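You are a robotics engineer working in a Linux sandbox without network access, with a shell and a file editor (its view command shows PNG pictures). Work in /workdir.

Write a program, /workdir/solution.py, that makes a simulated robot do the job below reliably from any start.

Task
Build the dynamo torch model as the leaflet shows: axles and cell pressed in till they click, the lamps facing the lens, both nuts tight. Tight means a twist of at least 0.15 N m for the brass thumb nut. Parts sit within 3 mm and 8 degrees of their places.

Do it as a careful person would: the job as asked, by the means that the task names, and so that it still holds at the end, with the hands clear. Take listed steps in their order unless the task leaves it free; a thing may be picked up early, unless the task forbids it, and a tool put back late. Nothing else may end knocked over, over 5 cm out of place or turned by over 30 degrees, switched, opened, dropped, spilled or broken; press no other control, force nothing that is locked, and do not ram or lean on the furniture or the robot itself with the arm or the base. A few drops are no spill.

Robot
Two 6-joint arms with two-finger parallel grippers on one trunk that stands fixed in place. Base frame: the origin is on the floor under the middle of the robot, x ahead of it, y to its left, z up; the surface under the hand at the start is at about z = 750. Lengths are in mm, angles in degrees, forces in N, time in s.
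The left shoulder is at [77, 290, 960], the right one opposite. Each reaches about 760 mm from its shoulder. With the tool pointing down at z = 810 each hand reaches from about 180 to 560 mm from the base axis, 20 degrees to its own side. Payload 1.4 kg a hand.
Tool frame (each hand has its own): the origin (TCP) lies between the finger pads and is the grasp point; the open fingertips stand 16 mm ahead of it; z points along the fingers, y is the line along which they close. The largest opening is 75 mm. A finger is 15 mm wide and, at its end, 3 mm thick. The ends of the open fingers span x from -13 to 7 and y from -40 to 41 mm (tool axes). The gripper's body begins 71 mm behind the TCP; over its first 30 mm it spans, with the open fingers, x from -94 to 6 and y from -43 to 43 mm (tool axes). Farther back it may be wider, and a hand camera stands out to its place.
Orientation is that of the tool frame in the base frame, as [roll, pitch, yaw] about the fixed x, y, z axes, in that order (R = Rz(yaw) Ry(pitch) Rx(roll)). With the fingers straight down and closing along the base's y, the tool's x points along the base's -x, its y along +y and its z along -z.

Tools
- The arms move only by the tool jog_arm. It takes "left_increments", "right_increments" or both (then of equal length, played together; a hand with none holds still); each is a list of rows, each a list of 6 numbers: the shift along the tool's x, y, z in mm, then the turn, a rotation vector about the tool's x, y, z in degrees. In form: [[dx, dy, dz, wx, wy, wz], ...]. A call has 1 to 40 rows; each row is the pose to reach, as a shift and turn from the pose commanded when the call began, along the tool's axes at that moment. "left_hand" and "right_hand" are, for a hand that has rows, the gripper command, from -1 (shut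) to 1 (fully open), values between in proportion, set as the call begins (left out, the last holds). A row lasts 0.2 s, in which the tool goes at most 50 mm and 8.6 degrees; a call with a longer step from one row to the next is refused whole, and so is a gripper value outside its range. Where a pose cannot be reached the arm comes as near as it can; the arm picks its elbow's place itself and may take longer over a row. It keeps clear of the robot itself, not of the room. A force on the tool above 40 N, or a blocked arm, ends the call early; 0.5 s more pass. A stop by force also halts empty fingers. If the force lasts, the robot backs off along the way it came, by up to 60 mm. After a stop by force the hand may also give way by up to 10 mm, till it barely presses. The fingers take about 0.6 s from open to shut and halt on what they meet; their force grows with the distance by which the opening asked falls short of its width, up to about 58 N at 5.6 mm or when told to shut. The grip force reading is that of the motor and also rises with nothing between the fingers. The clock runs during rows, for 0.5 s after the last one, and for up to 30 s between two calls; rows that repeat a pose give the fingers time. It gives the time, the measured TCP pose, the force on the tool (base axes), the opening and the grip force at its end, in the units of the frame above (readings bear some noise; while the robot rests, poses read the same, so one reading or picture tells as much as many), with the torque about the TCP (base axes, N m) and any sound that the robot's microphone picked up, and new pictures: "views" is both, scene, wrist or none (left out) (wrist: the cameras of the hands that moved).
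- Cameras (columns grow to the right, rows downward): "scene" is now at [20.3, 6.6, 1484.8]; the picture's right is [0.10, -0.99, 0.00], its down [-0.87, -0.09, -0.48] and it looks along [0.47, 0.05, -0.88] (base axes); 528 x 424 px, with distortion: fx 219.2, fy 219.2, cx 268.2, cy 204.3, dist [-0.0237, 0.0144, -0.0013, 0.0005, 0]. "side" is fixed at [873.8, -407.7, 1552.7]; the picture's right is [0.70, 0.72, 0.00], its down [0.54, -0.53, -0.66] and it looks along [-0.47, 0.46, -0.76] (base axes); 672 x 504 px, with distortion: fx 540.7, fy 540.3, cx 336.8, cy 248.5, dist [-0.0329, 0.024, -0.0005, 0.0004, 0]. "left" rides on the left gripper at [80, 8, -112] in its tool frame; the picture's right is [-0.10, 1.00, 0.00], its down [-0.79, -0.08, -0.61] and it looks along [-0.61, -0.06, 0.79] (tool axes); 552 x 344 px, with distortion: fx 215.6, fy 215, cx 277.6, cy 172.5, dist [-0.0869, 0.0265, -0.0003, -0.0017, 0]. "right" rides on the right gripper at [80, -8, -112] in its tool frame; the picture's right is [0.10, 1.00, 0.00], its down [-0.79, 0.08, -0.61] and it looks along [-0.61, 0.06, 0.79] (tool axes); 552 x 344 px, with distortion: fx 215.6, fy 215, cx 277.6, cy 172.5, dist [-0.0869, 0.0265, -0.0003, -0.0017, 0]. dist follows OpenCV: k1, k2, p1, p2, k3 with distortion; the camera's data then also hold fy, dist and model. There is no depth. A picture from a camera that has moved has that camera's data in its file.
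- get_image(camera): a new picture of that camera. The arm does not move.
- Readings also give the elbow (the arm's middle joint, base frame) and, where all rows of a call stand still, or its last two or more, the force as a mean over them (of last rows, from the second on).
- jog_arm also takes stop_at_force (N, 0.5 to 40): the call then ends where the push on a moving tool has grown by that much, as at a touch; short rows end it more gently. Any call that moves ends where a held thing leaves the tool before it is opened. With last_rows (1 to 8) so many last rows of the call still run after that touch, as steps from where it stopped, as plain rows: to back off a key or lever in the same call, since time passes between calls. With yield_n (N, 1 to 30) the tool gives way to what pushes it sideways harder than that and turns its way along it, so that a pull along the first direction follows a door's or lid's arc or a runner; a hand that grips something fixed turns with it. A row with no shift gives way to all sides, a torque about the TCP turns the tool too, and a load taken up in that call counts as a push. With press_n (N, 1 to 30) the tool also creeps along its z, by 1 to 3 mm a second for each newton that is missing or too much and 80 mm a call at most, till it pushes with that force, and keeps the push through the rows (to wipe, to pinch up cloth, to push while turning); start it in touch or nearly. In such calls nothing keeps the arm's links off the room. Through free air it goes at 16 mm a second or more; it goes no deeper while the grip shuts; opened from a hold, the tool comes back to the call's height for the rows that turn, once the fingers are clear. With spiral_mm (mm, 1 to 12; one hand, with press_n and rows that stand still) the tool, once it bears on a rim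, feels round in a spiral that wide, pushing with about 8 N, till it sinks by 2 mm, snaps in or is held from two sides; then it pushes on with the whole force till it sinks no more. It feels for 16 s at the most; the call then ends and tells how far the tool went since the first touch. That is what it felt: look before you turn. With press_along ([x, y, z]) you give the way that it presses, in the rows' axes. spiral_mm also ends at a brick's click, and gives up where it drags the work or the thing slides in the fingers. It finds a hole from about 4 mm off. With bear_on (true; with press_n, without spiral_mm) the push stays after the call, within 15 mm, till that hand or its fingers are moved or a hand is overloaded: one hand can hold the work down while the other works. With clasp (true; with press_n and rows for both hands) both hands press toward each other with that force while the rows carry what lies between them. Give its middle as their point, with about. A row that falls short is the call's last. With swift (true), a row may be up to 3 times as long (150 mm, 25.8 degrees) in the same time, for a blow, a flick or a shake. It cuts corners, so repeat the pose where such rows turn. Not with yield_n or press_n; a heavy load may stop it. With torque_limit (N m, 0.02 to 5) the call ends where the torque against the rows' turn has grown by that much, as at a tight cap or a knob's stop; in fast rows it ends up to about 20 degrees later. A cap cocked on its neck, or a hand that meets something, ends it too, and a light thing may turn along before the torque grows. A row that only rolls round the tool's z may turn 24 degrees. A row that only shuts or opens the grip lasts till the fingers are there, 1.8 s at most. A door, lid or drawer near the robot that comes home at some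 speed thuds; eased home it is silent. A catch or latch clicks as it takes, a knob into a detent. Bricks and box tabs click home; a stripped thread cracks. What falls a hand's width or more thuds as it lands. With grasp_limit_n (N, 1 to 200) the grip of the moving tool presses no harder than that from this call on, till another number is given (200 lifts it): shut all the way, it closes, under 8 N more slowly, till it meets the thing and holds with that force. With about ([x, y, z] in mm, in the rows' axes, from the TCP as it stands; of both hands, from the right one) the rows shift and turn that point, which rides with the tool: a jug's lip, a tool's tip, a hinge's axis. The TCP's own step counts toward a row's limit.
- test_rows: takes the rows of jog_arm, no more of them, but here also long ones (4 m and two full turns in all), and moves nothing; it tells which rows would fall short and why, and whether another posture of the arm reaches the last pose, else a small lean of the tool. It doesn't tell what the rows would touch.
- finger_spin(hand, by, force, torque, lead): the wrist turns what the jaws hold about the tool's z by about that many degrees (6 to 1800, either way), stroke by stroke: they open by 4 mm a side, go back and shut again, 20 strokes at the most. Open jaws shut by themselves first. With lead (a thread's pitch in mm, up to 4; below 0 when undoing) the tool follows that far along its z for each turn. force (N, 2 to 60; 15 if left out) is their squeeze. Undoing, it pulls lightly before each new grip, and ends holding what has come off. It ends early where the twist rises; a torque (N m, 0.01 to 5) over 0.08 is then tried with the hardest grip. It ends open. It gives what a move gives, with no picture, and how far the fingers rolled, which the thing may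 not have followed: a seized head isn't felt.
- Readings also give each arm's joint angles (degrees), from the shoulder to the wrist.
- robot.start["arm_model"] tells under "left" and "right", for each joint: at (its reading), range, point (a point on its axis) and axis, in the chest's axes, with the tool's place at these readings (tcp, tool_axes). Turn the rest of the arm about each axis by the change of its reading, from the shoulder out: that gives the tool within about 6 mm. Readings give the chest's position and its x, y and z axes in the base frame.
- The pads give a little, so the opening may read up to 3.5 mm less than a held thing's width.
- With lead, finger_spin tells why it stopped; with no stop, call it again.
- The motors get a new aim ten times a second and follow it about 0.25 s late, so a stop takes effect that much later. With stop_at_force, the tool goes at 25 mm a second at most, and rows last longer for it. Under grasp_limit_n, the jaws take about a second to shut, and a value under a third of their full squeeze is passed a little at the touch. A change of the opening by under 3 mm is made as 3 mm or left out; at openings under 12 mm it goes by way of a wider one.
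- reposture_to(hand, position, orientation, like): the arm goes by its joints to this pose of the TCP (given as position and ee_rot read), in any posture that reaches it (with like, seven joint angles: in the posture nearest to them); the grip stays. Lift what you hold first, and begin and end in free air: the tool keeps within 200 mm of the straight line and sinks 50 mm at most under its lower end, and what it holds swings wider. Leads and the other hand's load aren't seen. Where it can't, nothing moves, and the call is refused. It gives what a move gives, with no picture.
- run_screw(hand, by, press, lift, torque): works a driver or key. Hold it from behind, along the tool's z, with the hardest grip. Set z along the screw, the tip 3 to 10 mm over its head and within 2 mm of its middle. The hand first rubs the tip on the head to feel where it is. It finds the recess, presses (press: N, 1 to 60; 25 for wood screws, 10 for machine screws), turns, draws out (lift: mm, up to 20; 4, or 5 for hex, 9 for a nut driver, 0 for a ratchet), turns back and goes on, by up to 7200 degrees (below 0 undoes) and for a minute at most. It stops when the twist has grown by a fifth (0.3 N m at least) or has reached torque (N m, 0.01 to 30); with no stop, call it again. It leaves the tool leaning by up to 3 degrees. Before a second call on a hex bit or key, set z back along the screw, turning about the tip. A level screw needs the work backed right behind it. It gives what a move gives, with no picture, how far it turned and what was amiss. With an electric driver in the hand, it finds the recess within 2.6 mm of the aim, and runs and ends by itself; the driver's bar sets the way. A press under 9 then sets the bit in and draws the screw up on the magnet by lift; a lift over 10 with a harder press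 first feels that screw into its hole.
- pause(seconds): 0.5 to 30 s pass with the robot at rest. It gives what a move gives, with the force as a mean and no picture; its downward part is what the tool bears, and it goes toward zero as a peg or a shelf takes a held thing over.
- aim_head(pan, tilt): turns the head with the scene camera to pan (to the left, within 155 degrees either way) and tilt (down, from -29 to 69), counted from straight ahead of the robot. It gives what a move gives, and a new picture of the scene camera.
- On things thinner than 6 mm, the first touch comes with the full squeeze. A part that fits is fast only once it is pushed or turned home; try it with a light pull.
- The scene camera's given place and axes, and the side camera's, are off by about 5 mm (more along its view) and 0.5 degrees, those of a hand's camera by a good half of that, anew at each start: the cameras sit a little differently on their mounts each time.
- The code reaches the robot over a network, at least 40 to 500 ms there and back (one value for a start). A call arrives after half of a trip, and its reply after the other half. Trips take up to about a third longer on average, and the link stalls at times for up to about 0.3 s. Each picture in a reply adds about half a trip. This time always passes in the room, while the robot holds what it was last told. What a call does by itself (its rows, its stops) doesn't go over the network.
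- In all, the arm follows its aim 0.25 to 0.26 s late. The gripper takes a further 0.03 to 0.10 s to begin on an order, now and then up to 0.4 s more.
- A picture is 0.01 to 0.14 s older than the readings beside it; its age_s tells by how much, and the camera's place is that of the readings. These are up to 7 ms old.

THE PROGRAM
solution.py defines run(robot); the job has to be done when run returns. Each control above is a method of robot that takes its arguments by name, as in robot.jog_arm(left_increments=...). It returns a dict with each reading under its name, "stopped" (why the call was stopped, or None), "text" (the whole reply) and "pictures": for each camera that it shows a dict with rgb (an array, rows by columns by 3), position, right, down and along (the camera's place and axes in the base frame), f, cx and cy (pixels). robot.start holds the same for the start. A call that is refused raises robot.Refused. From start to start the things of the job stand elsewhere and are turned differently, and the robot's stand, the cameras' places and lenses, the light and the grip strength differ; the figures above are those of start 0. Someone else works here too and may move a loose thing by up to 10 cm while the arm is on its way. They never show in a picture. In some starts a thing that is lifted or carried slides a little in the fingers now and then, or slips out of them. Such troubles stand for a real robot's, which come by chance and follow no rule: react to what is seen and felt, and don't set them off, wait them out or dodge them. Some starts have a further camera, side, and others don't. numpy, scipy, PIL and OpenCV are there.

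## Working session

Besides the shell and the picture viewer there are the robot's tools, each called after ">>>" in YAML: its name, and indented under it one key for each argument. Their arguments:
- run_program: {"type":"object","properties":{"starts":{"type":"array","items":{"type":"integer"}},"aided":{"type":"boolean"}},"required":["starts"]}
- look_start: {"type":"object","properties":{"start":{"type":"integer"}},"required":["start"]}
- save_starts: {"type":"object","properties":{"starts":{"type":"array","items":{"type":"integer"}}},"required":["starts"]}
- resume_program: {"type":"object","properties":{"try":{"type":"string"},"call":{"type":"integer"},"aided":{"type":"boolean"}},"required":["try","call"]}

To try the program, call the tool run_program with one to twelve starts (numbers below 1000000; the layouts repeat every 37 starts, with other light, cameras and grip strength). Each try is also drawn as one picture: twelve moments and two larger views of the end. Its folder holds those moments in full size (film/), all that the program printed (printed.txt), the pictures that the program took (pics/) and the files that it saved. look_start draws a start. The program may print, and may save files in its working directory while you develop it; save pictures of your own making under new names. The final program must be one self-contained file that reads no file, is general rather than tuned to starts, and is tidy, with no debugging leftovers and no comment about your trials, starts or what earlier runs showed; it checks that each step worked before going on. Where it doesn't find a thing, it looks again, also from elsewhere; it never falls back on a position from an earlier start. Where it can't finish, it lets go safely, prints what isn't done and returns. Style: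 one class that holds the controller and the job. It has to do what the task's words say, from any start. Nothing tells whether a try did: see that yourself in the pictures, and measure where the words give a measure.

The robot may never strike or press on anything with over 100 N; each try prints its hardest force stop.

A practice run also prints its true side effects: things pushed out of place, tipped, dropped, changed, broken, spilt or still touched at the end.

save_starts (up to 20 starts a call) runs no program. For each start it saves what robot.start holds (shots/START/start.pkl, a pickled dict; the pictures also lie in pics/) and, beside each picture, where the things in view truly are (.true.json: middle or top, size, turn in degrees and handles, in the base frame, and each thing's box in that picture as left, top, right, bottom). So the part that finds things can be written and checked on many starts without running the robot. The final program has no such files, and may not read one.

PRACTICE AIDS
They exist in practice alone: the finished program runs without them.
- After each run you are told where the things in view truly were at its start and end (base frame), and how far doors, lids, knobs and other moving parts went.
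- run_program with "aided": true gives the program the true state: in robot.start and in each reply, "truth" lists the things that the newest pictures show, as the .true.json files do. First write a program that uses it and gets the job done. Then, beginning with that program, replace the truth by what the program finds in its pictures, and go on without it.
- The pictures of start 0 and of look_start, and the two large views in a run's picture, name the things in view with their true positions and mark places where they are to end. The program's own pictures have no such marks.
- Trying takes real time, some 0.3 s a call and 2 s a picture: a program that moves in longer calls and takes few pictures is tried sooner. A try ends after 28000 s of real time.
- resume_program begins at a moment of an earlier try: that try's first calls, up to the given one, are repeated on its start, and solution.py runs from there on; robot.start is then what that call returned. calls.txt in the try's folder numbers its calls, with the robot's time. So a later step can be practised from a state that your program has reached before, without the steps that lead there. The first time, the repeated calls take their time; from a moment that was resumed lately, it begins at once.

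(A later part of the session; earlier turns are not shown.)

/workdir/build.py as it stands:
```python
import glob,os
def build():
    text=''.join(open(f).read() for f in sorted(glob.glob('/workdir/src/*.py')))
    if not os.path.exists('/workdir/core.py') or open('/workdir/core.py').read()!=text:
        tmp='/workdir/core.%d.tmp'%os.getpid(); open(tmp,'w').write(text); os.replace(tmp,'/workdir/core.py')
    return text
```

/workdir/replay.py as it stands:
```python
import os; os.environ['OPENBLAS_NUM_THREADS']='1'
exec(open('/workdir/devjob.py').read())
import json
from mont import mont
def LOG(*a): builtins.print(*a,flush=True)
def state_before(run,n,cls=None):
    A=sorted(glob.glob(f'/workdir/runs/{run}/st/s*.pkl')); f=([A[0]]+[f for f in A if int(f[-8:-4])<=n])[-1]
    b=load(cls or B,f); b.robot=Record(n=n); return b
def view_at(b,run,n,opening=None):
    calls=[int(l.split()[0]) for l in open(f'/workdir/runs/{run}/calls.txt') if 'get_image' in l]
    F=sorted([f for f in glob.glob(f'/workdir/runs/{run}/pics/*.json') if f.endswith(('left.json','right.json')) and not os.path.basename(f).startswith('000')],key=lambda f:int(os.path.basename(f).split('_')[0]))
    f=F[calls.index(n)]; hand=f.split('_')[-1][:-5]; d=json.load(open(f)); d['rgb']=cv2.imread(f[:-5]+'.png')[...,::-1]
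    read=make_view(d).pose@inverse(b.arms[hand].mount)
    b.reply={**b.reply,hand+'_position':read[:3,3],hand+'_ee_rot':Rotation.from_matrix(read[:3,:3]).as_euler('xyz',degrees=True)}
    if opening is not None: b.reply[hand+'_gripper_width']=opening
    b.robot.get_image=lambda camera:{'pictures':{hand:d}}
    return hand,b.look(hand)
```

```bash
cd /workdir && cat src/g_parts.py src/g_plan.py
```

```text
# ---------------------------------------------------------------- finding parts

LEVELS = (5, 11, 19, 33)
GROUNDS = (TABLE, BOARD[0], CASE[0], CASE[1])


def tint(colours):
    """A colour's hue and saturation, whatever its brightness."""
    logs = np.log(np.asarray(colours, np.float32) + 15)
    return logs[..., ::2] - logs[..., 1:2]


def board_gain(views, board, case):
    """The gains that make a camera show the board in its standard colour."""
    grid = carry(board, make_grid((0, 0), (150, 360), 8))
    bare = (np.abs(carry(inverse(case), grid)[..., :2]) > (170, 95)).any(-1)
    seen = []
    for view in views:
        pixels = project(view, grid)
        shown = in_sight(view, pixels) & bare
        if shown.sum() > 50:
            seen.append(np.percentile(sample(view, pixels)[shown] / view.gain, 75, axis=0))
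    return (COLOURS["board"] / np.median(seen, axis=0)).astype(np.float32)


def strangeness(view, solids, by_hue):
    """At every other pixel: how unlike the bare ground it is (0 to 1), or NaN where a known thing covers it.

    By hue alone, the known things count as ground too.
    """
    rows, columns = view.rgb.shape[:2]
    pixels = np.stack(np.meshgrid(np.arange(0.5, columns, 2), np.arange(0.5, rows, 2)), -1)
    _, which, normal = cast(solids, view.pose[:3, 3], rays_of(view, pixels.reshape(-1, 2)))
    ground = np.nan_to_num(np.array([COLOURS[solid.colour] for solid, _ in solids], np.float32), nan=170)[which]
    bare = (normal[:, 2] > 0.9) & np.array([any(solid is g for g in GROUNDS) for solid, _ in solids])[which]
    ground, bare = ground.reshape(pixels.shape[:2] + (3,)), bare.reshape(pixels.shape[:2])
    colours, brush = sample(view, pixels), np.ones((3, 3), np.uint8)
    hue = (length(tint(colours) - tint(ground)) - np.maximum(0.08, 0.4 * length(tint(ground)))) / 0.12
    if by_hue:
        return np.where(in_sight(view, pixels, 0), cv2.erode(np.clip(hue / 2, 0, 1), brush), np.nan).astype(np.float32)
    light = np.log((colours.sum(-1) + 30) / (ground.sum(-1) + 30))
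    grain = cv2.morphologyEx(light, cv2.MORPH_GRADIENT, brush)
    strange = np.maximum.reduce([hue, (-light - 0.6) / 0.5, np.minimum((grain - 0.08) / 0.2, 0.8)])
    bare = cv2.erode((bare & in_sight(view, pixels, 0)).astype(np.uint8), brush) > 0
    return np.where(bare, np.clip(strange, 0, 1), np.nan).astype(np.float32)


def evidence(views, solids, grid, by_hue):
    """For points at several levels over a grid: how much all pictures agree on a thing there, and its colour."""
    points = np.concatenate([grid + Z * level for level in LEVELS])
    total, seen, colour = 0, 0.3, 0
    for view in views:
        pixels = project(view, points)
        strange = cv2.remap(strangeness(view, solids, by_hue), (pixels / 2 - 0.25).astype(np.float32), None,
                            cv2.INTER_NEAREST, borderValue=np.nan)
        weight = np.isfinite(strange) * np.minimum(280 / length(points - view.pose[:3, 3]), 1) ** 3
        strange = weight * np.nan_to_num(strange)
        total, seen, colour = total + strange, seen + weight, colour + strange[..., None] * sample(view, pixels)
    shape = (len(LEVELS),) + grid.shape[:2]
    return (total / seen).reshape(shape), (colour / (total[..., None] + 1e-6)).reshape(shape + (3,))


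def likeness(colours, name):
    """How much colours are like a named one (0 to 1)."""
    wanted = np.array(COLOURS["silver" if name == "steel" else name], np.float32)
    vivid = length(tint(wanted))
    hue = length(tint(colours) - tint(wanted)) / (0.15 + 0.35 * vivid + 0.1 * (name == "black"))
    light = np.log((colours.sum(-1) + 60) / (wanted.sum() + 60)) / (0.4 if name == "black" else 0.8)
    return np.exp(-(hue ** 2 + (np.maximum(light, 0) if name == "black" else light) ** 2) / 2)


def likely_places(kind, strange, colour, grid, count):
    """The places on a grid that look most like a kind of part; long streaks are edges and shadows."""
    cell = length(grid[1, 0, :2] - grid[0, 0, :2])
    merit = (strange ** 2 * likeness(colour, kind.colour)).max(0).astype(np.float32)
    streak, smooth = int((2 * kind.radius + 25) / cell), cv2.GaussianBlur(merit, None, 0.8)
    merit = smooth - np.maximum(*(cv2.morphologyEx(smooth, cv2.MORPH_OPEN, np.ones(size, np.uint8))
                                  for size in ((1, streak), (streak, 1))))
    merit = cv2.GaussianBlur(merit, None, min(0.4 * kind.radius, 0.5 * kind.radius ** 0.8 + 2) / cell)
    places = []
    for _ in range(count):
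        best = np.unravel_index(merit.argmax(), merit.shape)
        if merit[best] > 0.004:
            places.append(grid[best])
        merit[length(grid[..., :2] - grid[best][:2]) < 0.7 * kind.radius + 10] = 0
    return places


def settled(kind, axes, middles, ground):
    """The poses in which a part with these axes touches the ground, with its middle over each place."""
    offsets = (kind.points - kind.middle) @ axes.T
    points = middles[:, None] * (1, 1, 0) + offsets
    lift = (height_at(ground, points) - points[..., 2]).max(1)
    return frames(middles * (1, 1, 0) + lift[:, None] * Z - axes @ kind.middle, axes)


def attitudes(kind, place, ground):
    """The ways in which a part could rest at a place: flat, or leaning from the edge of what it lies on."""
    ring = np.c_[arc(0.8 * kind.radius, 0, 345, 24), np.zeros(24)]
    slope = height_at(ground, place + ring) @ ring / length(ring).sum()
    leans = [np.eye(3)]
    if 0.6 < length(slope) < 6 and kind.radius < 50:
        leans += [turn(np.cross(unit(slope), Z) * angle) for angle in (18, 34)]
    for axes in kind.attitudes:
        period = 180 if len(kind.twins + kind.lookalikes) > 2 else 360
        same_all_round = kind.round and abs(axes[2, 2]) > 0.9
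        for yaw in [0] if same_all_round else np.arange(0, period, 15 if kind.radius < 50 else 7.5):
            for lean in leans[:3 if same_all_round else 2]:
                yield lean @ turn(Z * yaw) @ axes


def colour_match(views, kind, pose, around):
    """How much the pictures show a part's own colours where it should be (0 to 1)."""
    own, match, count = placed(kind.shape, pose), 0.0, 1e-6
    points = carry(pose, kind.middle + (kind.points - kind.middle) * 0.85)[::1 + len(kind.points) // 80]
    for view in views:
        eye, pixels = view.pose[:3, 3], project(view, points)
        which = cast(own + list(around) + view.solids, eye, unit(points - eye))[1]
        colours = sample(view, pixels[None])[0]
        for number, (solid, _) in enumerate(own):
            shown = (which == number) & in_sight(view, pixels)
            match += 0.7 * shown.sum() if solid.colour == "steel" else likeness(colours[shown], solid.colour).sum()
            count += shown.sum()
    return match / count


def tooth_match(views, kind, pose):
    """How clearly the pictures show a pinion's smooth face and the teeth along its axis (-1 to 1)."""
    ring, radius = np.c_[arc(1, 0, 355, 72), np.zeros(72)], kind.holds[0].width / 2
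    rings = np.array([r * ring + share * kind.height * Z
                      for r, share in ((7, 0), (7, 1), (radius, 0.3), (radius, 0.7))])
    rough, smooth = 0.3, 0.3
    for view in views:
        pixels, eye = project(view, carry(pose, rings)), unit(carry(inverse(pose), view.pose[:3, 3]) - kind.middle)
        light = np.log(sample(view, pixels).sum(-1) + 45)
        round_about, side = np.abs(light - np.roll(light, 2, 1)), (ring @ eye > 0.3) & in_sight(view, pixels[2:]).all(0)
        rough += round_about[2:, side].sum() / 2
        smooth += np.abs(light[2] - light[3])[side].sum()
        if abs(eye[2]) > 0.4 and in_sight(view, pixels[:2]).all():
            face = round_about[int(eye[2] > 0)]
            rough, smooth = rough + 0.04 * len(face) * abs(eye[2]), smooth + face.sum() * abs(eye[2])
    return (rough - smooth) / (rough + smooth)


def patch_match(views, kind, pose, around):
    """How well a part's silhouette covers the patch of its colour in the pictures, and no more (0 to 1)."""
    def vividness(colours):
        wanted, board = tint(COLOURS[kind.colour]), tint(COLOURS["board"])
        share = np.nan_to_num(tint(colours) - board) @ (wanted - board) / length(wanted - board) ** 2
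        return np.clip(2.5 * share - 0.6, 0, 1)

    own, both, either = placed(kind.shape, pose), 0.0, 1e-6
    patch = kind.radius * make_grid((0, 0), (1.4, 1.4), 0.11).reshape(-1, 3)
    for view in views:
        solids = own + list(around) + view.solids
        eye, points = view.pose[:3, 3], carry(pose, kind.middle) + patch @ view.pose[:3, :3].T
        pixels, (reach, which, _) = project(view, points), cast(solids, eye, unit(points - eye))
        plain = vividness([COLOURS[solid.colour] for solid, _ in solids] + [COLOURS["table"]])[which] < 0.1
        inside, coloured = (which >= 0) & (which < len(own)), vividness(sample(view, pixels[None])[0])
        shown = in_sight(view, pixels) & (inside | plain & (reach > length(points - eye) - kind.radius))
        both, either = both + coloured[shown & inside].sum(), either + np.maximum(coloured, inside)[shown].sum()
    return both / either


def nearest_views(views, point, count):
    """The closest pictures of a point, from directions that differ."""
    around = point + 18 * np.array([X, -X, Y, -Y])
    left = [view for view in views if in_sight(view, project(view, around)).sum() >= 3
            and angle_between(point - view.pose[:3, 3], view.pose[:3, 2]) < 48
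            and not blocked(STAND, np.eye(4), view.pose[None, :3, 3], point[None], 3).any()]
    chosen = []
    while left and len(chosen) < count:
        def merit(view):
            sight = view.pose[:3, 3] - point
            return 3 * min([angle_between(sight, v.pose[:3, 3] - point) for v in chosen] + [30]) - length(sight)
        chosen.append(left.pop(int(np.argmax([merit(view) for view in left]))))
    return chosen


def near(solids, point, reach):
    """The solids that come within reach of a point."""
    def distance(solid, pose):
        local = carry(inverse(pose), point)
        return length(local - np.clip(local, solid.low, solid.high))

    return [item for item in solids if distance(*item) < reach]


def mark_evidence(views, kind, pose, around):
    """How surely the pictures show a part's marks where they should be (above 0), or their absence (below 0)."""
    total = 0.0
    for view in views:
        eye = view.pose[:3, 3]
        for mark in kind.marks:
            points = carry(pose, mark.points)
            sight, pixels = points - eye, project(view, points)
            facing = -unit(sight.mean(0)) @ pose[:3, :3] @ mark.normal
            if facing < 0.25 or not in_sight(view, pixels).all():
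                continue
            if (cast(around, eye, unit(sight))[0] < length(sight) - 1).mean() < 0.1:
                contrast = np.sqrt((np.abs(mark.weights @ np.log(sample(view, pixels[None])[0] + 15)) ** 2).mean())
                weight = min(1, 2.5 * (facing - 0.2)) * min(1, 240 / length(sight[0])) ** 3
                total += weight * np.clip(1.5 * (contrast / mark.contrast - 1), -1, 1)
    return total


def refine(views, kind, pose, around, spread=(4, 4, 2, 8, 8, 10), spans=(4, 3, 2, 2)):
    """Fits a part to the pictures and rates the fit; good pictures of the right part give a merit of about 1."""
    middle = frame(kind.middle)
    fit = fit_shape(views, rebased(kind.shape, inverse(middle)), pose @ middle, spread, around, spans)
    if kind.round:
        fit.pose = fit.pose @ flat(0, 0, 0, turn_of(inverse(fit.pose) @ pose)[2])
    fit.pose = fit.pose @ inverse(middle)
    match = colour_match(views, kind, fit.pose, around)
    fit.merit = (fit.share + 2 * fit.weakest) / 2.8 / kind.clarity * min(1, match / 0.55)
    fit.merit *= min(1, fit.count / (10 + 10 * min(len(views), 3)))
    if kind.toothed:
        fit.merit *= min(0.9 + 0.9 * tooth_match(views, kind, fit.pose), 1.15)
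    return fit


def rested(kind, pose, ground):
    """The pose in which a part would lie flat on the ground, if it is near to one."""
    up, middle = pose[2, :3], carry(pose, kind.middle)
    sides = (1, -1)[:len(kind.twins + kind.lookalikes) - 1]
    ups = np.array([side * axes[2] for axes in kind.attitudes for side in sides])
    if kind.round:
        ups = np.c_[length(ups[:, :2])[:, None] * unit(up[:2]), ups[:, 2]]
    tilts = np.cross(ups @ pose[:3, :3].T, Z)
    best = np.argmax(ups @ up)
    tilt = angle_between(ups[best], up)
    level = settled(kind, turn(unit(tilts[best]) * tilt) @ pose[:3, :3], middle[None], ground)[0]
    floating = carry(level, kind.points)[:, 2].min() - height_at(ground, middle) > 1
    return level if tilt < 14 and abs(carry(level, kind.middle)[2] - middle[2]) < 4.5 and not floating else None


def measure(views, kind, pose, around, ground):
    """The fit of a part, lying flat if the pictures allow it, and the way round that its marks show.

    Its rank tells it from other fits to the same pictures.
    """
    fit = refine(views, kind, pose, around, spans=(4, 3, 2, 2) if kind.radius < 50 else (6, 4, 3, 2, 2))
    level = rested(kind, fit.pose, ground)
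    flat_fit = level is not None and refine(views, kind, level, around, (3, 3, 0.4, 0.01, 0.01, 8), (3, 2, 2))
    if flat_fit and (flat_fit.merit > 0.78 * fit.merit or length(gap(level, fit.pose)[3:]) < 3):
        fit = flat_fit
    fit.level, points = fit is flat_fit, carry(fit.pose, kind.points)
    sunk = (height_at(ground, points) - points[:, 2]).mean(where=points[:, 2] < points[:, 2].min() + 2)
    fit.merit *= np.clip(1.4 - sunk / 5, 0.4, 1)
    propped = not fit.level and np.ptp(height_at(ground, points)) < 1
    fit.rank = fit.merit + (3 * patch_match(views, kind, fit.pose, around) - 0.2 * propped if kind.stubby else 0)
    ways = sorted(((mark_evidence(views, kind, fit.pose @ other, around) + 0.2 * (fit.pose @ other)[2, 2], k)
                   for k, other in enumerate(kind.lookalikes)), reverse=True)
    fit.pose, fit.lead = fit.pose @ kind.lookalikes[ways[0][1]], ways[0][0] - ways[1][0] if kind.marks else np.inf
    return fit


def recognise(views, kind, place, solids, ground):
    """The best fit of a part that rests near a place."""
    views, around = nearest_views(views, place + 10 * Z, 3), near(solids, place, kind.radius + 90)
    middles, guesses = place + make_grid((0, 0), [7 + 0.4 * kind.radius] * 2, 2 + kind.radius / 25).reshape(-1, 3), []
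    for axes in attitudes(kind, place, ground):
        poses = settled(kind, axes, middles, ground)
        pose = poses[len(poses) // 2]
        scores = scan(views, kind.shape, pose, poses[:, :3, 3] - pose[:3, 3], around, 1.2 + kind.radius / 25)
        pose = poses[scores.argmax()]
        guesses.append((pose, scores.max() + (0.4 * tooth_match(views, kind, pose) if kind.toothed else 0),
                        4 * patch_match(views, kind, pose, around) if kind.stubby else 0))
    poses, edges, patches = map(np.array, zip(*guesses))
    best = np.union1d(np.argsort(-edges - patches)[:4], np.argsort(-edges)[:2])
    return max((measure(views, kind, pose, around, ground) for pose in poses[best]), key=lambda fit: fit.rank)


# ---------------------------------------------------------------- planning grips

HANDS = ("left", "right")
SPINS = frames(np.zeros(3), spin(Z, np.arange(0, 360, 15)))
JAW_ROOM, RELEASE_ROOM = 10.0, 8.0


def spaced(low, high, spacing):
    return np.linspace(low, high, 1 + int(np.ceil((high - low) / spacing)))


def inside_finger(points, margin):
    """Which points of the tool's frame lie within the outline of a finger's face."""
    far = np.interp(points[..., 2], FINGER_FACE[5:0:-1, 1], FINGER_FACE[5:0:-1, 0])
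    return (points[..., 2] < FINGERTIP + margin) & (points[..., 0] < 7 + margin) & (points[..., 0] > far - 1.4 * margin)


def grips_of(kind):
    """All sound ways to pinch a kind of part: the tool's poses in its frame, with their widths and merits."""
    if kind.grips is None:
        found = [grips_on(kind, hold, side, pitch) for hold in kind.holds for side in (0, 180)[:2 - kind.round]
                 for pitch in np.arange(-180, 180, 7.5)]
        kind.grips = Record(**{key: np.concatenate([vars(f)[key] for f in found]) for key in vars(found[0])})
    return kind.grips


def grips_on(kind, hold, side, pitch):
    """The pinches of one hold, from one direction, that have enough of its faces between the pads."""
    def inner(low, high, spacing):
        inset = min(0.3 * (high - low), 5)
        return spaced(low + inset, high - inset, spacing)

    rolls, depths = (0, -6, 6, -12, 12) if kind is COVER else 0, (-1, 1, 3, 5.5, 9)
    roll, x, z, depth = (values.ravel() for values in np.meshgrid(
        rolls, inner(*hold.across, 15), inner(*hold.heights, 8), depths))
    axes = turn(Z * side) @ spin(Y, pitch) @ spin(X, roll) @ DOWN
    poses = frames(np.c_[x, 0 * x, z] + axes[:, :, 2] * (depth - FINGERTIP)[:, None], axes)
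    face = np.stack(np.meshgrid(spaced(*hold.across, 2), 0, spaced(*hold.heights, 1)), -1).reshape(-1, 3)
    face = face[::1 + len(face) // 300]
    local = (face - poses[:, None, :3, 3]) @ axes
    patch = (np.abs(local[..., 0]) < 6.5) & (local[..., 2] < FINGERTIP - 1) & (local[..., 2] > -12)
    count = np.maximum(patch.sum(1), 1)
    middle = patch @ face / count[:, None]
    extent = np.sqrt(12 * (patch * length(face - middle[:, None]) ** 2).sum(1) / count)
    arm = length((middle - carry(inverse(hold.pose), kind.middle * (not kind.bore)))[:, :2])
    poses = hold.pose @ poses
    local = (kind.points - poses[:, None, :3, 3]) @ poses[:, :3, :3]
    aside = np.abs(local[..., 1]) - hold.width / 2
    clash = (inside_finger(local, 1.5) & (aside > 1.5) & (aside < 22 + JAW_ROOM)) | (local[..., 2] < -55)
    keep = (extent > 3.5) & ~clash.any(1)
    merit = hold.merit + np.minimum(extent, 16) / 10 + np.minimum(depth, 5) / 15 - arm / 60 - np.abs(roll) / 12
    return Record(poses=poses[keep], widths=np.full(keep.sum(), hold.width), merits=merit[keep])


def variants_of(kind, pose):
    """All poses that look the same as this one."""
    poses = pose @ np.array(kind.twins)
    if kind.round:
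        level = heading(pose[2, :2]) if abs(pose[2, 2]) < 0.99 else 0.0
        poses = (pose @ flat(0, 0, 0, level) @ SPINS[:, None] @ np.array(kind.twins)).reshape(-1, 4, 4)
    return poses


def rate_grips(arm, maps, kind, variants, lift, seating, daring):
    """The merit of each grip on each variant of a part's pose; -inf where it is out of reach or has no room.

    For seating, the hand should be more upright and opens less; daring is how many millimetres of its margin may be
    given up, and lets it roll farther to the side.
    """
    grips, (care, spare) = grips_of(kind), (2.2, RELEASE_ROOM) if seating else (1.0, JAW_ROOM)
    downward = -variants[:, 2, :3] @ grips.poses[:, :3, 2].T
    slanted = np.abs(variants[:, 2, :3] @ grips.poses[:, :3, 1].T)
    which, grip = np.nonzero((downward > 0.2) & (slanted < (0.26 if seating else min(0.26 + 0.25 * daring, 0.75))))
    tools = variants[which] @ grips.poses[grip]
    room = joint_room(arm.chain, arm.errors, tools)
    room[room > 2] = np.minimum(room[room > 2], joint_room(arm.chain, arm.errors, shifted(tools[room > 2], lift * Z)))
    clear = np.full(len(tools), -np.inf)
    for width in np.unique(grips.widths):
        chosen = (room > 2) & (grips.widths[grip] == width)
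        if chosen.any():
            hand = hand_points(width + spare, swept=spare)
            clear[chosen] = clearance(maps, arm.chain, tools[chosen], hand, TIGHT)
    pitch = np.degrees(np.arccos(np.clip(downward[which, grip], -1, 1)))
    grazing = np.clip(0.75 - tools[:, 2, :3] @ unit(arm.mount[:3, 3]), 0, 0.6)
    merit = (np.minimum(room, 16) / 10 + np.minimum(clear, 4) / 6 + np.minimum(clear, 0) / 4 - care * (pitch / 50) ** 2
             - 3 * slanted[which, grip] - 2 * grazing)
    merits = np.full(downward.shape, -np.inf)
    merits[which, grip] = np.where(clear > -daring, merit, -np.inf)
    return merits


def link(kind, start, end):
    """The best single move of a part between two rated poses: its hand, its grip and the poses that go with them."""
    merits = start.merits + grips_of(kind).merits + end.merits
    best = np.unravel_index(merits.argmax(), merits.shape)
    return Record(merit=merits[best], hand=HANDS[best[0]], index=best[1], start=start.variants[start.choices[best]],
                  end=end.variants[end.choices[best]])


def risk(merit):
    """The cost of a move; it grows fast as the move's merit falls."""
    return 1.3 + np.exp((3.7 - merit) / 1.5)


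def safest_way(kind, start, rests, seat, direct):
    """The least total risk from a start to a seat, and the resting places on the way; direct is the merit of none."""
    table = np.array([stop.merits.ravel() for stop in (start, *rests, seat)], np.float32)
    risks = risk(np.array([(table + row + np.tile(grips_of(kind).merits, 2)).max(1) for row in table]))
    risks[0, -1] = risks[-1, 0] = risk(direct)
    totals, before = dijkstra(np.minimum(risks, 1e6), indices=0, return_predecessors=True)
    way, stop = [], before[-1]
    while stop > 0:
        way, stop = [rests[stop - 1]] + way, before[stop]
    return totals[-1], way


def longest_run(flags):
    """The first index and the length of the longest run of true values round a ring."""
    edges = np.flatnonzero(np.diff(np.r_[0, flags, flags, 0].astype(int)))
    firsts, counts = np.r_[edges[::2], 0], np.r_[edges[1::2] - edges[::2], 0]
    return firsts[counts.argmax()], counts.max()
```

```bash
cd /workdir && cat src/h_robot.py src/f_space.py
```

```text
# ---------------------------------------------------------------- the controller and the job

ON_LEVEL = (10, 10, 0.01, 0.01, 0.01, 3)
SURE, DOUBTFUL = 0.8, 0.45
UP_WAY, SIDE_WAYS, ROUND_WAY = np.array([(0, 0, 1, 0, 0, 0), (1, 1, 0, 1, 1, 1), (0, 0, 0, 0, 0, 1)], float)
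GUESSES = np.random.default_rng(1).normal(size=(900, 6)) * np.linspace(0.5, 1.8, 900)[:, None] * (1, 1, 1, 1, 1, 0.6)
HUB_POSTURE = np.array([0.0, 5.0, 100.0, 60.0, 90.0, 0.0])
STIFFNESS = np.radians([80, 80, 80, 10, 10, 10])
ROWS_PER_DEGREE = np.array([0.3, 0.3, 0.2, 0.125, 0.125, 0.125])
TIGHT_TWIST, AIMED_TWIST = 0.22, 0.33


class Setback(Exception):
    """A step did not work out; it may be tried again."""


class TorchBuilder:
    """Calibrates both arms on the case, finds the parts and fits them in the leaflet's order."""

    def __init__(self, robot):
        self.robot, self.reply = robot, robot.start
        self.arms = {hand: self.make_arm(hand) for hand in HANDS}
        self.case = self.board = self.maps = self.sky = None
        self.clicked, self.case_lost, self.setbacks, self.dice = False, False, 0, np.random.default_rng(0)
        self.steps, self.parts = [make_step(*entry) for entry in LEAFLET], []

    def make_arm(self, hand):
        read = self.read(hand)
        return Record(chain=make_chain(self.robot.start, hand), errors=USUAL_ERRORS, slack=0.0, part=None,
                      lead=np.zeros(6), idle=np.zeros(6),
                      mount=inverse(read) @ make_view(self.robot.start["pictures"][hand]).pose,
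                      side=1 if hand == "left" else -1, doubt=45.0, gain=np.ones(3, np.float32))

    # ------------------------------------------------------------ readings

    def read(self, hand):
        axes = Rotation.from_euler("xyz", self.reply[hand + "_ee_rot"], degrees=True).as_matrix()
        return frame(self.reply[hand + "_position"], axes)

    def angles(self, hand):
        return backward(self.arms[hand].chain, self.read(hand))

    def tool(self, hand):
        """The tool's true pose."""
        arm = self.arms[hand]
        return true_tool(arm.chain, arm.errors, self.angles(hand), arm.slack)

    def opening(self, hand):
        return self.reply[hand + "_gripper_width"]

    def look(self, hand):
        """A new picture of a wrist camera, with its true pose."""
        arm = self.arms[hand]
        self.reply = {**self.reply, **self.robot.get_image(camera=hand)}
        view, tool = make_view(self.reply["pictures"][hand]), self.tool(hand)
        view.pose, view.gain = tool @ nudge(arm.mount, arm.errors[MOUNT]), arm.gain
        view.hidden = hand_mask(view, tool, self.opening(hand) + 3 * (arm.part is not None))
        view.solids = [] if arm.part is None else placed(arm.part.kind.shape, tool @ arm.part.grip)
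        return view

    # ------------------------------------------------------------ the room

    def solids(self, without=None):
        """All that is known to be on the table."""
        found = placed(BOARD, self.board) + placed(CASE, self.case)
        for part in self.parts:
            if part is not without and part.pose is not None and part.hand is None:
                found += placed(part.kind.shape, part.pose)
        return found

    def furniture(self):
        foot = foot_of(np.mean([arm.errors for arm in self.arms.values()], 0))
        return placed(CLUTTER, self.board) + placed([STAND], foot)

    def map_room(self, without=None):
        """Maps the height of things, and how high the hands must travel: what is missing could stand anywhere."""
        solids = self.solids(without) + self.furniture() + placed(COLUMNS, np.eye(4))
        blankets = [BLANKET] if self.missing() or self.case_lost else []
        unknown = placed(blankets, shifted(self.board, 40 * self.case_lost * Z))
        self.maps, self.sky = height_map(solids), height_map(solids + unknown)
        tall = cv2.dilate((self.maps[0] > 10000).astype(np.uint8), np.ones((23, 23), np.uint8))
        self.maps[0][tall > 0] = 15000

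    # ------------------------------------------------------------ moving

    def send(self, hand, path, **options):
        """One call that turns the motors' aims by as much as it takes from the present angles through a path.

        What the motors fall short by adds to the lead of their aims, which a stop takes away.
        """
        arm, before = self.arms[hand], self.angles(hand)
        aims = forward(arm.chain, np.vstack([before, path]) + arm.lead)[0]
        steps = inverse(aims[0]) @ aims[1:]
        rows = np.c_[steps[:, :3, 3], turn_of(steps)]
        self.reply = self.robot.jog_arm(**{hand + "_increments": rows.round(3).tolist()}, **options)
        text, after, swings = self.reply["text"], self.angles(hand), np.array(path)[:, 0]
        self.clicked |= "snap" in text or "click" in text
        arm.lead = (backward(arm.chain, aims[-1]) - after) * (not self.reply["stopped"] and "out of reach" not in text)
        for swing in np.diff(np.r_[before[0], swings[np.abs(swings - swings[-1]) > 0.5], after[0]]):
            arm.slack = np.clip(arm.slack + swing / USUAL_ERRORS[PLAY], -1, 1)
        part = arm.part
        if part is not None and self.opening(hand) < part.width - 4:
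            part.pose, part.hand, part.last, arm.part = None, None, self.tool(hand)[:3, 3], None
            raise Setback(f"the {part.kind.name} slipped out of the fingers")
        if self.reply["stopped"] and "torque_limit" not in options:
            raise Setback(f"the {hand} arm was stopped: {self.reply['stopped']}")

    def follow(self, hand, path, stride=30.0, **options):
        """Moves through a dense path of motor angles, in rows of even length."""
        chain, path = self.arms[hand].chain, np.vstack([self.angles(hand), path])
        poses = forward(chain, path)[0]
        turns = length(turn_of(poses[1:, :3, :3] @ poses[:-1, :3, :3].transpose(0, 2, 1)))
        far = np.cumsum(np.maximum(length(np.diff(poses[:, :3, 3], axis=0)) / stride, turns / 7.5))
        marks = np.linspace(0, far[-1], int(far[-1]) + 2)[1:]
        aims = np.stack([np.interp(marks, np.r_[0, far], column) for column in path.T], 1)
        for rows in np.array_split(aims, 1 + len(aims) // 39):
            self.send(hand, [*rows, rows[-1]], **options)
            if self.reply["stopped"]:
                break
            if length(gap(forward(chain, rows[-1])[0], self.read(hand))[:3]) > 25:
                raise Setback(f"the {hand} arm fell short")

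    def set_jaws(self, hand, opening):
        self.send(hand, [self.angles(hand)], **{hand + "_hand": float(np.clip(opening / 37.5 - 1, -1, 1))})

    def motors_for(self, hand, poses):
        """The motor angles for true poses close by."""
        arm = self.arms[hand]
        here = motor_angles(arm.chain, arm.errors, self.tool(hand))
        return self.angles(hand) + motor_angles(arm.chain, arm.errors, np.array(poses)) - here

    def glide(self, hand, goal, stride=10.0, **options):
        """Goes straight to a true pose close by."""
        start = self.tool(hand)
        path = [nudge(start, share * gap(goal, start)) for share in np.linspace(0, 1, 7)[1:]]
        self.follow(hand, self.motors_for(hand, path), stride, **options)

    def load_points(self, hand):
        part = self.arms[hand].part
        return () if part is None else carry(part.grip, part.kind.points)

    def route(self, hand, goal, tries=0):
        """A path of motor angles to a true pose that rises just enough to clear everything, if there is one."""
        arm, start, groups = self.arms[hand], self.tool(hand), hand_points(self.opening(hand), self.load_points(hand))

        def headroom(angles):
            return clearance(self.sky, arm.chain, true_tool(arm.chain, arm.errors, angles), groups, ROOMY) - arm.doubt

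        def exits(pose):
            """The ways straight up from a pose that end in free room, or else the highest one."""
            poses = shifted(pose, np.arange(0, 200, 5.0)[:, None] * Z)
            reachable = np.cumprod(np.r_[True, joint_room(arm.chain, arm.errors, poses[1:]) > 0.5]).sum()
            angles = motor_angles(arm.chain, arm.errors, poses[:reachable])
            room = headroom(angles)
            free = np.flatnonzero(room > 7)[::4]
            return [(angles[:k + 1], room[k]) for k in (free if len(free) else [room.argmax()])]

        def line(*corners):
            return np.vstack([np.linspace(a, b, 2 + int(np.abs(b - a).max() / 1.5))
                              for a, b in zip(corners, corners[1:])])

        def detours(ends):
            """Corners on the way: none, postures with the hand drawn in, or random ones that are near those."""
            hubs, (low, high) = np.array([np.r_[end[0], HUB_POSTURE[1:]] for end in ends]), arm.chain.limits.T
            yield from ([], [hubs.mean(0)], hubs)
            while True:
                drawn_in = ends + self.dice.random((2, 6)) * (hubs - ends)
                yield np.clip(drawn_in + self.dice.normal(0, 8, (2, 6)), low + 3, high - 3)

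        ups, downs = exits(start), exits(goal)
        pairs = sorted(((up, down) for up in ups for down in downs), key=lambda pair: len(pair[0][0]) + len(pair[1][0]))
        corners = [detours(np.array([up[-1], down[-1]])) for (up, _), (down, _) in pairs]
        for _ in range(3 + tries // len(pairs)):
            for ((up, first), (down, last)), between in zip(pairs, corners):
                across = line(up[-1], *next(between), down[-1])
                climb = np.arange(len(across)) / (2 + self.setbacks)
                needed = np.minimum(first + climb, max(last, -5 - arm.doubt) + climb[::-1])
                if (headroom(across) > np.minimum(needed, 7) - 2).all():
                    return np.vstack([up, across, down[::-1]])
        return None

    def travel(self, hand, goal):
        """Goes to a true pose, over everything on the table."""
        path = self.route(hand, goal, 150)
        if path is None:
            raise Setback(f"no free way for the {hand} arm")
        self.follow(hand, path)
        self.arms[hand].idle = self.arms[hand].lead

    def visit(self, hand, poses):
        """Goes to the first of some poses that has a free way to it; returns its index."""
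        for index, pose in enumerate(poses[:12]):
            path = self.route(hand, pose)
            if path is not None:
                self.follow(hand, path)
                return index
        return None

    def rise(self, hand, height, up=Z):
        """Goes straight up, as far as the joints allow."""
        arm = self.arms[hand]
        poses = shifted(self.tool(hand), np.linspace(0, height, 9)[1:, None] * up)
        reachable = np.cumprod(joint_room(arm.chain, arm.errors, poses) > 0.5).sum()
        self.glide(hand, poses[max(reachable - 1, 0)])

    def turn_motors(self, hand, *changes, rows=1):
        """Turns the motors by small angles in one call; what the tool bears on keeps it from getting there."""
        path = [self.angles(hand)]
        for change in changes:
            count = int(np.clip(1 + np.abs(change) @ ROWS_PER_DEGREE, rows, 20))
            path += list(path[-1] + np.outer(np.arange(1, count + 1) / count, change))
        self.send(hand, path[1:])

    def change_for(self, hand, step):
        return self.motors_for(hand, [nudge(self.tool(hand), step)])[0] - self.angles(hand)

    def ease(self, hand, lift=0.0):
        """Takes back the commands that the tool could not follow, so that it bears on nothing; then lifts it."""
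        arm = self.arms[hand]
        self.turn_motors(hand, -arm.lead, self.change_for(hand, lift * UP_WAY))
        arm.idle = np.zeros(6)

    def settle(self, hand, goal, aside=0.8, upward=1.0, tries=9):
        """Corrects the soft arm's aim till the fingertips, and what they hold, rest where they should."""
        points = np.vstack([hand_points(30)[0], np.reshape(self.load_points(hand), (-1, 3))])
        for count in range(tries):
            miss = carry(goal, points) - carry(self.tool(hand), points)
            landed = self.reply[hand + "_wrist_force"][2] > 6 and miss[:, 2].mean() < 0
            if landed and miss[:, 2].mean() < -4:
                raise Setback(f"the {hand} hand has landed on something")
            if landed or length(miss / (aside, aside, upward)).max() < 1.2 + count / 8:
                break
            self.turn_motors(hand, self.change_for(hand, gap(goal, self.tool(hand))))
        self.note("settle", miss=gap(goal, self.tool(hand)), count=count)

    def park_pose(self, hand):
        side = self.arms[hand].side
        return frame((290, 500 * side, 1000), turn(Z * 40 * side) @ DOWN)

    def viewpoints(self, hand, target, distance):
        """Free and reachable tool poses from which the wrist camera sees a point ahead of the fingers."""
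        arm = self.arms[hand]
        slants = (11, 21) if arm.part is None else (2, 10)
        yaw, pitch, roll, slant = (values.ravel() for values in np.meshgrid(
            np.arange(-120, 121, 15), np.arange(-25, 51, 12.5), (-30, -15, 0, 15, 30), slants))
        axes = spin(Z, yaw + heading(target - arm.chain.points[0])) @ spin(Y, -pitch) @ spin(X, roll) @ DOWN
        poses = frames(target - (axes @ (arm.mount[:3, 3] + distance * spin(Y, -slant) @ Z)[..., None])[..., 0], axes)
        poses = poses[joint_room(arm.chain, arm.errors, poses) > 5]
        groups = hand_points(self.opening(hand), self.load_points(hand))
        return poses[clearance(self.sky, arm.chain, poses, groups, ROOMY) > 8 + arm.doubt]

    # ------------------------------------------------------------ getting to know the scene

    def overview(self):
        """Finds the case and the board with the head camera."""
        for pan, tilt in ((10, 62), (25, 55), (-10, 55)):
            view = make_view(self.robot.aim_head(pan=pan, tilt=tilt)["pictures"]["scene"])
            case = find_case([view], (), ON_LEVEL)
            board = find_board(view, placed(CASE, case.pose) + placed([STAND], np.eye(4)))
            self.note("overview", view=view, case=case, board=board)
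            if min(case.share, board.share) > 0.25:
                return case.pose, board.pose
        raise Setback("the case was not found")

    def calibrate(self, hand):
        """Learns an arm's errors from pictures of the case, taken in postures that differ as much as they can."""
        arm, sightings, visited = self.arms[hand], [], []
        for number in range(14):
            target = carry(self.case, ((0, -70, 70)[number % 3], 10, FLOOR))
            poses = self.viewpoints(hand, target, (310, 270, 230)[min(number // 3, 2)])
            eyes = unit(poses[:, :3] @ arm.mount[:, 3] - target)
            poses = poses[eyes[:, 2] > (0.85 if number < 2 else 0.65)]
            angles = motor_angles(arm.chain, arm.errors, poses)
            if visited:
                novelty = length((angles[:, None] - visited) * (1.5, 1.5, 1.5, 1, 1.3, 0.5)).min(1)
                merit = np.minimum(novelty, 25 + 10 * number) - 0.05 * length(angles - visited[-1])
            else:
                merit = -poses[:, 2, 2]
            self.visit(hand, poses[np.argsort(-merit)])
            visited.append(self.angles(hand))
            view, around, spread = self.look(hand), placed(BOARD[:1], self.board), (15, 15, 15, 4, 4, 4)
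            fit = fit_shape([view], CASE, self.case, spread, around, (10, 8, 6, 4, 3, 2, 2))
            if fit.share < 0.6:
                fit = max(fit, find_case([view], around, spread), key=lambda f: f.share)
            self.note("calibrate", view=view, fit=fit)
            if fit.share > 0.5:
                sightings.append(Record(angles=visited[-1], slack=arm.slack, seen=inverse(view.pose) @ fit.pose,
                                        place=self.case, view=view))
                arm.errors = fit_errors(arm.chain, arm.errors, arm.mount, sightings)
                arm.doubt = max(0, 40 - 8 * len(sightings))
        self.note("calibrated", hand=hand, sightings=sightings)
        if len(sightings) < 9 or np.median(length(sighting_misses(arm.chain, arm.errors, arm.mount, sightings))) > 1.5:
            raise Setback(f"the {hand} arm could not be calibrated")
        views = [sighting.view for sighting in sightings]
        for view, sighting in zip(views, sightings):
            tool = true_tool(arm.chain, arm.errors, sighting.angles, sighting.slack)
            view.pose = tool @ nudge(arm.mount, arm.errors[MOUNT])
        arm.gain = board_gain(views, self.board, self.case)
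        for view in views:
            view.gain = arm.gain
        return views

    def look_at(self, hand, target, distance, earlier=(), faces=None, around=()):
        """A picture of a point, from a direction that adds to the earlier pictures and shows one of the faces."""
        arm = self.arms[hand]
        poses = self.viewpoints(hand, target, distance)
        eyes = poses[:, :3] @ arm.mount[:, 3]
        free = ~blocked(*self.furniture()[-1], eyes, target[None], 12)[:, 0]
        if not free.any():
            return None
        poses, sights = poses[free], unit(eyes[free] - target)
        moves = np.abs(motor_angles(arm.chain, arm.errors, poses) - self.angles(hand)).max(1)
        merit = -0.5 * np.abs(np.degrees(np.arccos(sights[:, 2])) - 35) - 0.1 * moves
        merit -= 40 * np.isfinite(cast(around, target, sights)[0])
        if earlier:
            known = unit(np.array([view.pose[:3, 3] for view in earlier]) - target)
            merit += np.minimum(np.degrees(np.arccos(np.clip(sights @ known.T, -1, 1))).min(1), 50)
        if faces is not None:
            merit += 60 * np.minimum(np.abs(sights @ faces), 0.7)
        merit += self.dice.normal(size=len(merit)) * min(self.setbacks, 3) * 3
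        return None if self.visit(hand, poses[np.argsort(-merit)]) is None else self.look(hand)

    def survey(self, hand, spots):
        """Pictures that show each of the spots from several directions, as far as the arm can."""
        arm, views, targets = self.arms[hand], [self.look(hand)], []
        for spot in spots:
            if not targets or length(np.array(targets) - spot).min() > 100:
                targets.append(spot)
        poses = np.vstack([self.viewpoints(hand, target, 250)[::2] for target in targets])
        angles, cameras = motor_angles(arm.chain, arm.errors, poses), poses @ arm.mount
        sights = spots - cameras[:, None, :3, 3]
        local, lens = sights @ cameras[:, :3, :3], Record(**{**vars(views[0]), "pose": np.eye(4)})
        shown = in_sight(lens, project(lens, local), 25) & (unit(local)[..., 2] > 0.72) & (unit(sights)[..., 2] < -0.65)
        shown &= ~blocked(*self.furniture()[-1], cameras[:, :3, 3], spots, 8)
        worth = shown * np.minimum(270 / length(sights), 1) ** 3
        need, sights = np.where(worth.sum(0) > 0, 3.0, 0), unit(sights)
        while len(poses) and len(views) < 20:
            gain = np.minimum(worth, need) @ need
            effort = 1 + np.abs(angles - self.angles(hand)).max(1) / 200
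            effort += self.dice.random(len(gain)) * self.setbacks / 4
            order = np.argsort(-gain / effort)
            reached = self.visit(hand, poses[order]) if gain[order[0]] > 2 + len(spots) / 30 else None
            if reached is None:
                break
            best = order[reached]
            views.append(self.look(hand))
            need = np.maximum(need - worth[best], 0)
            worth = worth * np.where(worth[best] > 0.3, np.minimum(length(sights - sights[best]) / 0.5, 1), 1)
        return views

    def spots(self, hand):
        """Places where a part could lie, on a hand's side of the table."""
        grid = carry(self.board, make_grid((15, 8), (210, 437), 35).reshape(-1, 3))
        grid = grid[(carry(inverse(self.board), grid)[:, 1] * self.arms[hand].side > -20)]
        return np.c_[grid[:, :2], height_at(self.ground(), grid) + 8]

    def get_bearings(self):
        """Calibrates both arms while the case stands still, and returns pictures of the whole board."""
        for hand, arm in self.arms.items():
            self.follow(hand, np.linspace(self.angles(hand), backward(arm.chain, self.park_pose(hand)), 40))
        self.case, self.board = self.overview()
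        self.parts = [Record(kind=step.kind, pose=None, last=None, step=None, hand=None, grip=None, way=None,
                             width=0.0, checked=True, inspected=False, level=True, certain=True, failures=0,
                             stations=[]) for step in self.steps]
        self.map_room()
        views = []
        for hand in HANDS:
            views += self.calibrate(hand) + self.survey(hand, self.spots(hand))
            self.travel(hand, self.park_pose(hand))
        if length(gap(self.overview()[0], self.case)) > 2:
            raise Setback("the case was moved")
        self.board = fit_shape(views[::2], BOARD, self.board, ON_LEVEL, placed(CASE, self.case)).pose
        return views



# ---------------------------------------------------------------- the hand and the room that it needs

FINGERTIP = 16.0
FINGER_FACE = np.array([(7, 16), (-6, 16), (-25, -3), (-54, -33), (-95, -49), (-95, -70), (7, -70)], float)
MAP_CORNER, MAP_SIZE = np.array([0.0, -800.0]), (900, 1600)
TIGHT, ROOMY = (1.5, 3, 8, 38), (4, 8, 16, 48)


def finger_points(face, opening, swept=0.0):
    """Points on the sides of both fingers over (x, z) points of their face, and of their pads once they have shut."""
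    thick = np.clip(0.168 * (7 - face[:, 0]) + 0.36 * (FINGERTIP - face[:, 1]) - 2.5, 3, 28)
    return np.array([np.c_[face[:, 0], side * (opening / 2 + 0 * thick + out), face[:, 1]]
                     for side in (-1, 1) for out in (0, thick, -swept / 2)[:2 + bool(swept)]])


def face_samples(spacing, z0, z1):
    """Points that cover a band of a finger's face."""
    points = []
    for z in np.linspace(z0, z1, int(np.ceil((z1 - z0) / spacing)) + 1):
        far = np.interp(z, FINGER_FACE[5:0:-1, 1], FINGER_FACE[5:0:-1, 0])
        points += [(x, z) for x in np.linspace(far, 7, int(np.ceil((7 - far) / spacing)) + 1)]
    return np.array(points)


def box_points(*spans, spacing):
    """Points that cover the surface of a box."""
    axes = [np.linspace(low, high, int(np.ceil((high - low) / spacing)) + 1) for low, high in spans]
    points = np.stack(np.meshgrid(*axes), -1).reshape(-1, 3)
    return points[(points[:, :, None] == np.array(spans)).any((1, 2))]


TIP_SAMPLES, FINGER_SAMPLES = face_samples(6.5, -4, FINGERTIP), face_samples(11, -49, -10)
BODY_POINTS = np.vstack([box_points((-94, 6), (-43, 43), (-101, -71), spacing=30),
                         box_points((68, 92), (-20, 20), (-124, -100), spacing=24),
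                         np.linspace((60, 0, -120), (0, 0, -140), 5)])


def hand_points(opening, load=(), swept=0.0):
    """Points of the hand in the tool's frame, grouped by the margin that they need: tips, fingers and load, body."""
    return [finger_points(TIP_SAMPLES, opening, swept).reshape(-1, 3),
            np.vstack([finger_points(FINGER_SAMPLES, opening, swept).reshape(-1, 3), np.reshape(load, (-1, 3))]),
            np.vstack([BODY_POINTS, finger_points(FINGER_FACE[-2:], opening).reshape(-1, 3)])]


def hand_mask(view, tool, opening):
    """The pixels of a wrist picture that the hand covers."""
    mask = np.zeros(view.rgb.shape[:2], np.uint8)
    fingers = finger_points(np.delete(FINGER_FACE, 4, 0), opening).reshape(2, -1, 3)
    palm = box_points((-94, 10), (-50, 50), (-80, -62), spacing=15)
    for points in (*fingers, palm):
        cv2.fillConvexPoly(mask, cv2.convexHull(np.round(project(view, carry(tool, points))).astype(np.int32)), 1)
    return cv2.dilate(mask, np.ones((5, 5), np.uint8)) > 0


def corners_of(solid, pose):
    return carry(pose, np.vstack([np.c_[solid.start, np.full(len(solid.start), z)]
                                  for z in (solid.low[2], solid.high[2])]))


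def height_map(solids):
    """The height of what stands on each square millimetre, in tenths of a millimetre."""
    heights = np.full(MAP_SIZE[::-1], 10 * TABLE_TOP, np.int16)
    for corners, solid, pose in sorted(((corners_of(*s), *s) for s in solids), key=lambda item: item[0][:, 2].max()):
        flat_points = np.round((corners[:, :2] - MAP_CORNER) * 8).astype(np.int32)
        if abs(pose[2, 2]) > 0.99:
            loops = np.split(flat_points[:len(solid.start)], solid.breaks)
        else:
            loops = [cv2.convexHull(flat_points)]
        cv2.fillPoly(heights, loops, int(10 * corners[:, 2].max()), shift=3)
    return {0: heights}


def height_at(maps, points, margin=0):
    """The greatest height within a margin of each point."""
    if margin not in maps:
        size = 2 * int(margin) + 1
        brush = cv2.getStructuringElement(cv2.MORPH_ELLIPSE if margin < 20 else cv2.MORPH_RECT, (size, size))
        maps[margin] = cv2.dilate(maps[0], brush)
    u = np.clip((points[..., 0] - (MAP_CORNER[0] - 0.5)).astype(np.int32), 0, MAP_SIZE[0] - 1)
    v = np.clip((points[..., 1] - (MAP_CORNER[1] - 0.5)).astype(np.int32), 0, MAP_SIZE[1] - 1)
    return maps[margin][v, u] * np.float32(0.1)


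def clearance(maps, chain, poses, groups, margins):
    """How far the hand and wrist stay above everything at each pose, less their margins."""
    least = np.full(len(poses), np.inf)
    joints = forward(chain, backward(chain, poses))[1]
    wrist = np.stack([joints[:, 3], joints[:, 5], joints[:, 5] + 1.5 * (joints[:, 4] - joints[:, 5]),
                      poses[:, :3] @ (-44, 0, -120, 1)], 1)
    for group, margin, lift in zip(groups, margins, TIGHT):
        alive = np.flatnonzero(least > -10)
        for batch in np.array_split(alive, 1 + len(alive) // 1500):
            local = np.c_[group, np.ones(len(group))].astype(np.float32)
            points = local @ poses[batch, :3].transpose(0, 2, 1).astype(np.float32)
            heights = height_at(maps, points, margin)
            beneath = (heights > STAND.high[2] - 8) & (points[..., 2] < STAND.low[2] - 15)
            heights[beneath] = height_at(maps, points[beneath] + OVERHANG * X, margin)
            least[batch] = np.minimum(least[batch], (points[..., 2] - heights).min(1) - lift)
    return np.minimum(least, (wrist[..., 2] - height_at(maps, wrist, margins[3])).min(1) - TIGHT[3])
```

```bash
cd /workdir && cat t139.py t136.py; cat devrun.py | head -150; ls runs | tail -30
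```

```text
exec(open('/workdir/replay.py').read())
def survey_views(s):
    b=load(B,glob.glob(f'runs/058_start{s}/st/v*.pkl')[0]); b.robot=Record(n=0)
    L=[l.split() for l in open(f'runs/057_start{s}/calls.txt')]
    end=[int(l[0]) for l in L if l[3]=='aim_head'][1]
    views=[view_at(b,f'057_start{s}',int(l[0]),75)[1] for l in L if l[3]=='get_image' and int(l[0])<end]
    return b,views
class N(B):
    def inspect(s,kind,pose,part=None):
        m=carry(pose,kind.middle); return measure(nearest_views(s.V,m,4),kind,pose,near(s.solids(part),m,kind.radius+90),s.ground(m[2]))
    def note(s,what,**f):
        if what=='found' and f['kind'] in (REFLECTOR,SLEEVE):
            for x in f['fits']:
                m=carry(x.pose,f['kind'].middle)
                print(f['kind'].name,desc(f['kind'],x),'marks %.1f'%mark_evidence(nearest_views(s.V,m,3),f['kind'],x.pose,[]))
if __name__=='__main__':
    b,views=survey_views(int(sys.argv[1])); b.__class__=N; b.V=views
    TorchBuilder.take_stock(b,views); print([p.kind.name for p in b.missing()])
exec(open('/workdir/replay.py').read())
b=state_before('058_start209',145)
for p in b.parts:
    if p.kind is SLEEVE: print('209 sleeve',carry(p.pose,p.kind.middle))
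b=state_before('058_start200',570); b.note=lambda *a,**k:None
axle=b.steps[0].part; ims=[]
for pair in [(459,461),(484,486),(507,509),(534,536),(609,611),(659,661),(785,787),(858,860)]:
    views=[]
    for n in pair:
        try: hand,v=view_at(b,'057_start200',n,22)
        except ValueError: continue
        v.solids=[]; b.look_with_case(views,v)
    upright,around=b.case@axle.step.seat,[]
    offsets=make_grid((0,0),(22,22),1).reshape(-1,3); offsets[:,2]=np.sqrt(54**2-np.minimum(length(offsets),30)**2)-54
    scores=scan(views,AXLE_END,upright,offsets,around,1.3)
    fits=[]
    for k in np.argsort(-scores)[:40:4]:
        g=nudge(upright,np.r_[0,0,0,np.degrees(np.cross(Z,offsets[k])/54)])
        fits.append(fit_shape(views,[disc(3.6,32,54,'steel')],g,(0.3,0.3,2,2,2,0.01),around,(2,2,2)))
    f=max(fits,key=lambda f:f.share)
    print(pair,len(views),'scan',offsets[scores.argmax()],'%.2f'%scores.max(),'fit %.2f'%f.share,carry(f.pose,54*Z)-carry(upright,54*Z),'foot',gap(f.pose,upright)[:3])
    for v in views: ims.append(cv2.resize(draw(v,[(AXLE.shape,f.pose,[])],3,around_pt(v,carry(upright,35*Z),40)),(230,230)))
while len(ims)%6: ims.append(0*ims[0])
cv2.imwrite('v/m.png',np.vstack([np.hstack(ims[i:i+6]) for i in range(0,len(ims),6)]))
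"""dev harness: runs src/*.py with logging"""
import glob,pickle,time,os,sys,traceback
import numpy as np,cv2
cv2.setNumThreads(1)
np.set_printoptions(precision=2,suppress=True,linewidth=170)
exec(open('/workdir/build.py').read()); exec(compile(build(),'/workdir/core.py','exec'))
def slim(v):
    d=dict(vars(v)); d['rgb']=np.clip(d['rgb'],0,255).astype(np.uint8); d['hidden']=None if d['hidden'] is None else np.packbits(d['hidden'],axis=1); return d
def fat(d):
    v=Record(**d); v.gain=d.get('gain',np.ones(3,np.float32)); v.hidden=None if v.hidden is None else np.unpackbits(v.hidden,axis=1)[:,:v.rgb.shape[1]]>0; return v
KINDS={k.name:k for k in SEARCH_ORDER}
class _P(pickle.Pickler):
    def persistent_id(s,o):
        if isinstance(o,Record) and 'lookalikes' in vars(o): return o.name
class _U(pickle.Unpickler):
    def persistent_load(s,n): return KINDS[n]
def dump(b,name,**extra):
    d={k:v for k,v in vars(b).items() if k not in('robot','maps','sky','reply','log','note','send','views')}
    d['reply']={k:v for k,v in b.reply.items() if k!='pictures'}; d['fmt']=2
    d.update(extra)
    with open(name,'wb') as f: _P(f).dump(d)
def load(cls,name,robot=None):
    d=_U(open(name,'rb')).load(); b=cls.__new__(cls); vars(b).update(d); b.robot=robot
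    if robot is not None: b.reply=robot.start
    if d.get('fmt')!=2:
        b.steps=[make_step(*e) for e in LEAFLET]
        base=dict(certain=True,last=None,way=None,width=0.,checked=True,level=True,failures=0)
        b.parts=[Record(**{**base,**p,'kind':KINDS[p['kind']],'step':None if p['step'] is None else b.steps[p['step']]}) for p in d['parts']]
        b.arms={h:Record(**{**a,'part':None if a['part'] is None else b.parts[a['part']]}) for h,a in d['arms'].items()}
        b.clicked,b.case_lost,b.setbacks,b.dice=False,False,0,np.random.default_rng(0)
        for a in b.arms.values(): vars(a).setdefault('strain',np.zeros(6))
        for p in b.parts:
            if p.step is not None: p.step.part=p; p.step.done=True
    else:
        for s,e in zip(b.steps,LEAFLET):
            for k,v in vars(make_step(*e)).items():
                if k not in('part','done'): setattr(s,k,v)
    for a in b.arms.values(): vars(a).setdefault('lead',np.zeros(6)); vars(a).setdefault('idle',np.zeros(6))
    for p in b.parts: vars(p).setdefault('certain',True); vars(p).setdefault('inspected',False); vars(p).setdefault('stations',[])
    if 'views' in d: b.views=[fat(v) for v in d['views']]
    b.map_room(); return b
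def LOG(*a):
    with open('log.txt','a') as f: print(*a,file=f)
def desc(k,f): return 'm%.2f %s t%.0f %s%s'%(f.merit,carry(f.pose,k.middle).round(),np.degrees(np.arccos(np.clip(f.pose[2,2],-1,1))),'flat' if getattr(f,'level',0) else '','' if not np.isfinite(getattr(f,'lead',np.inf)) else ' lead %.1f'%f.lead)
054_start147
055_start140
056_start148
056_start152
056_start154
056_start157
056_start161
056_start164
056_start165
056_start167
056_start172
056_start177
056_start179
056_start180
057_start200
057_start201
057_start202
057_start203
057_start204
057_start205
057_start206
057_start207
057_start208
057_start209
057_start210
057_start211
058_start200
058_start205
058_start207
058_start209
```

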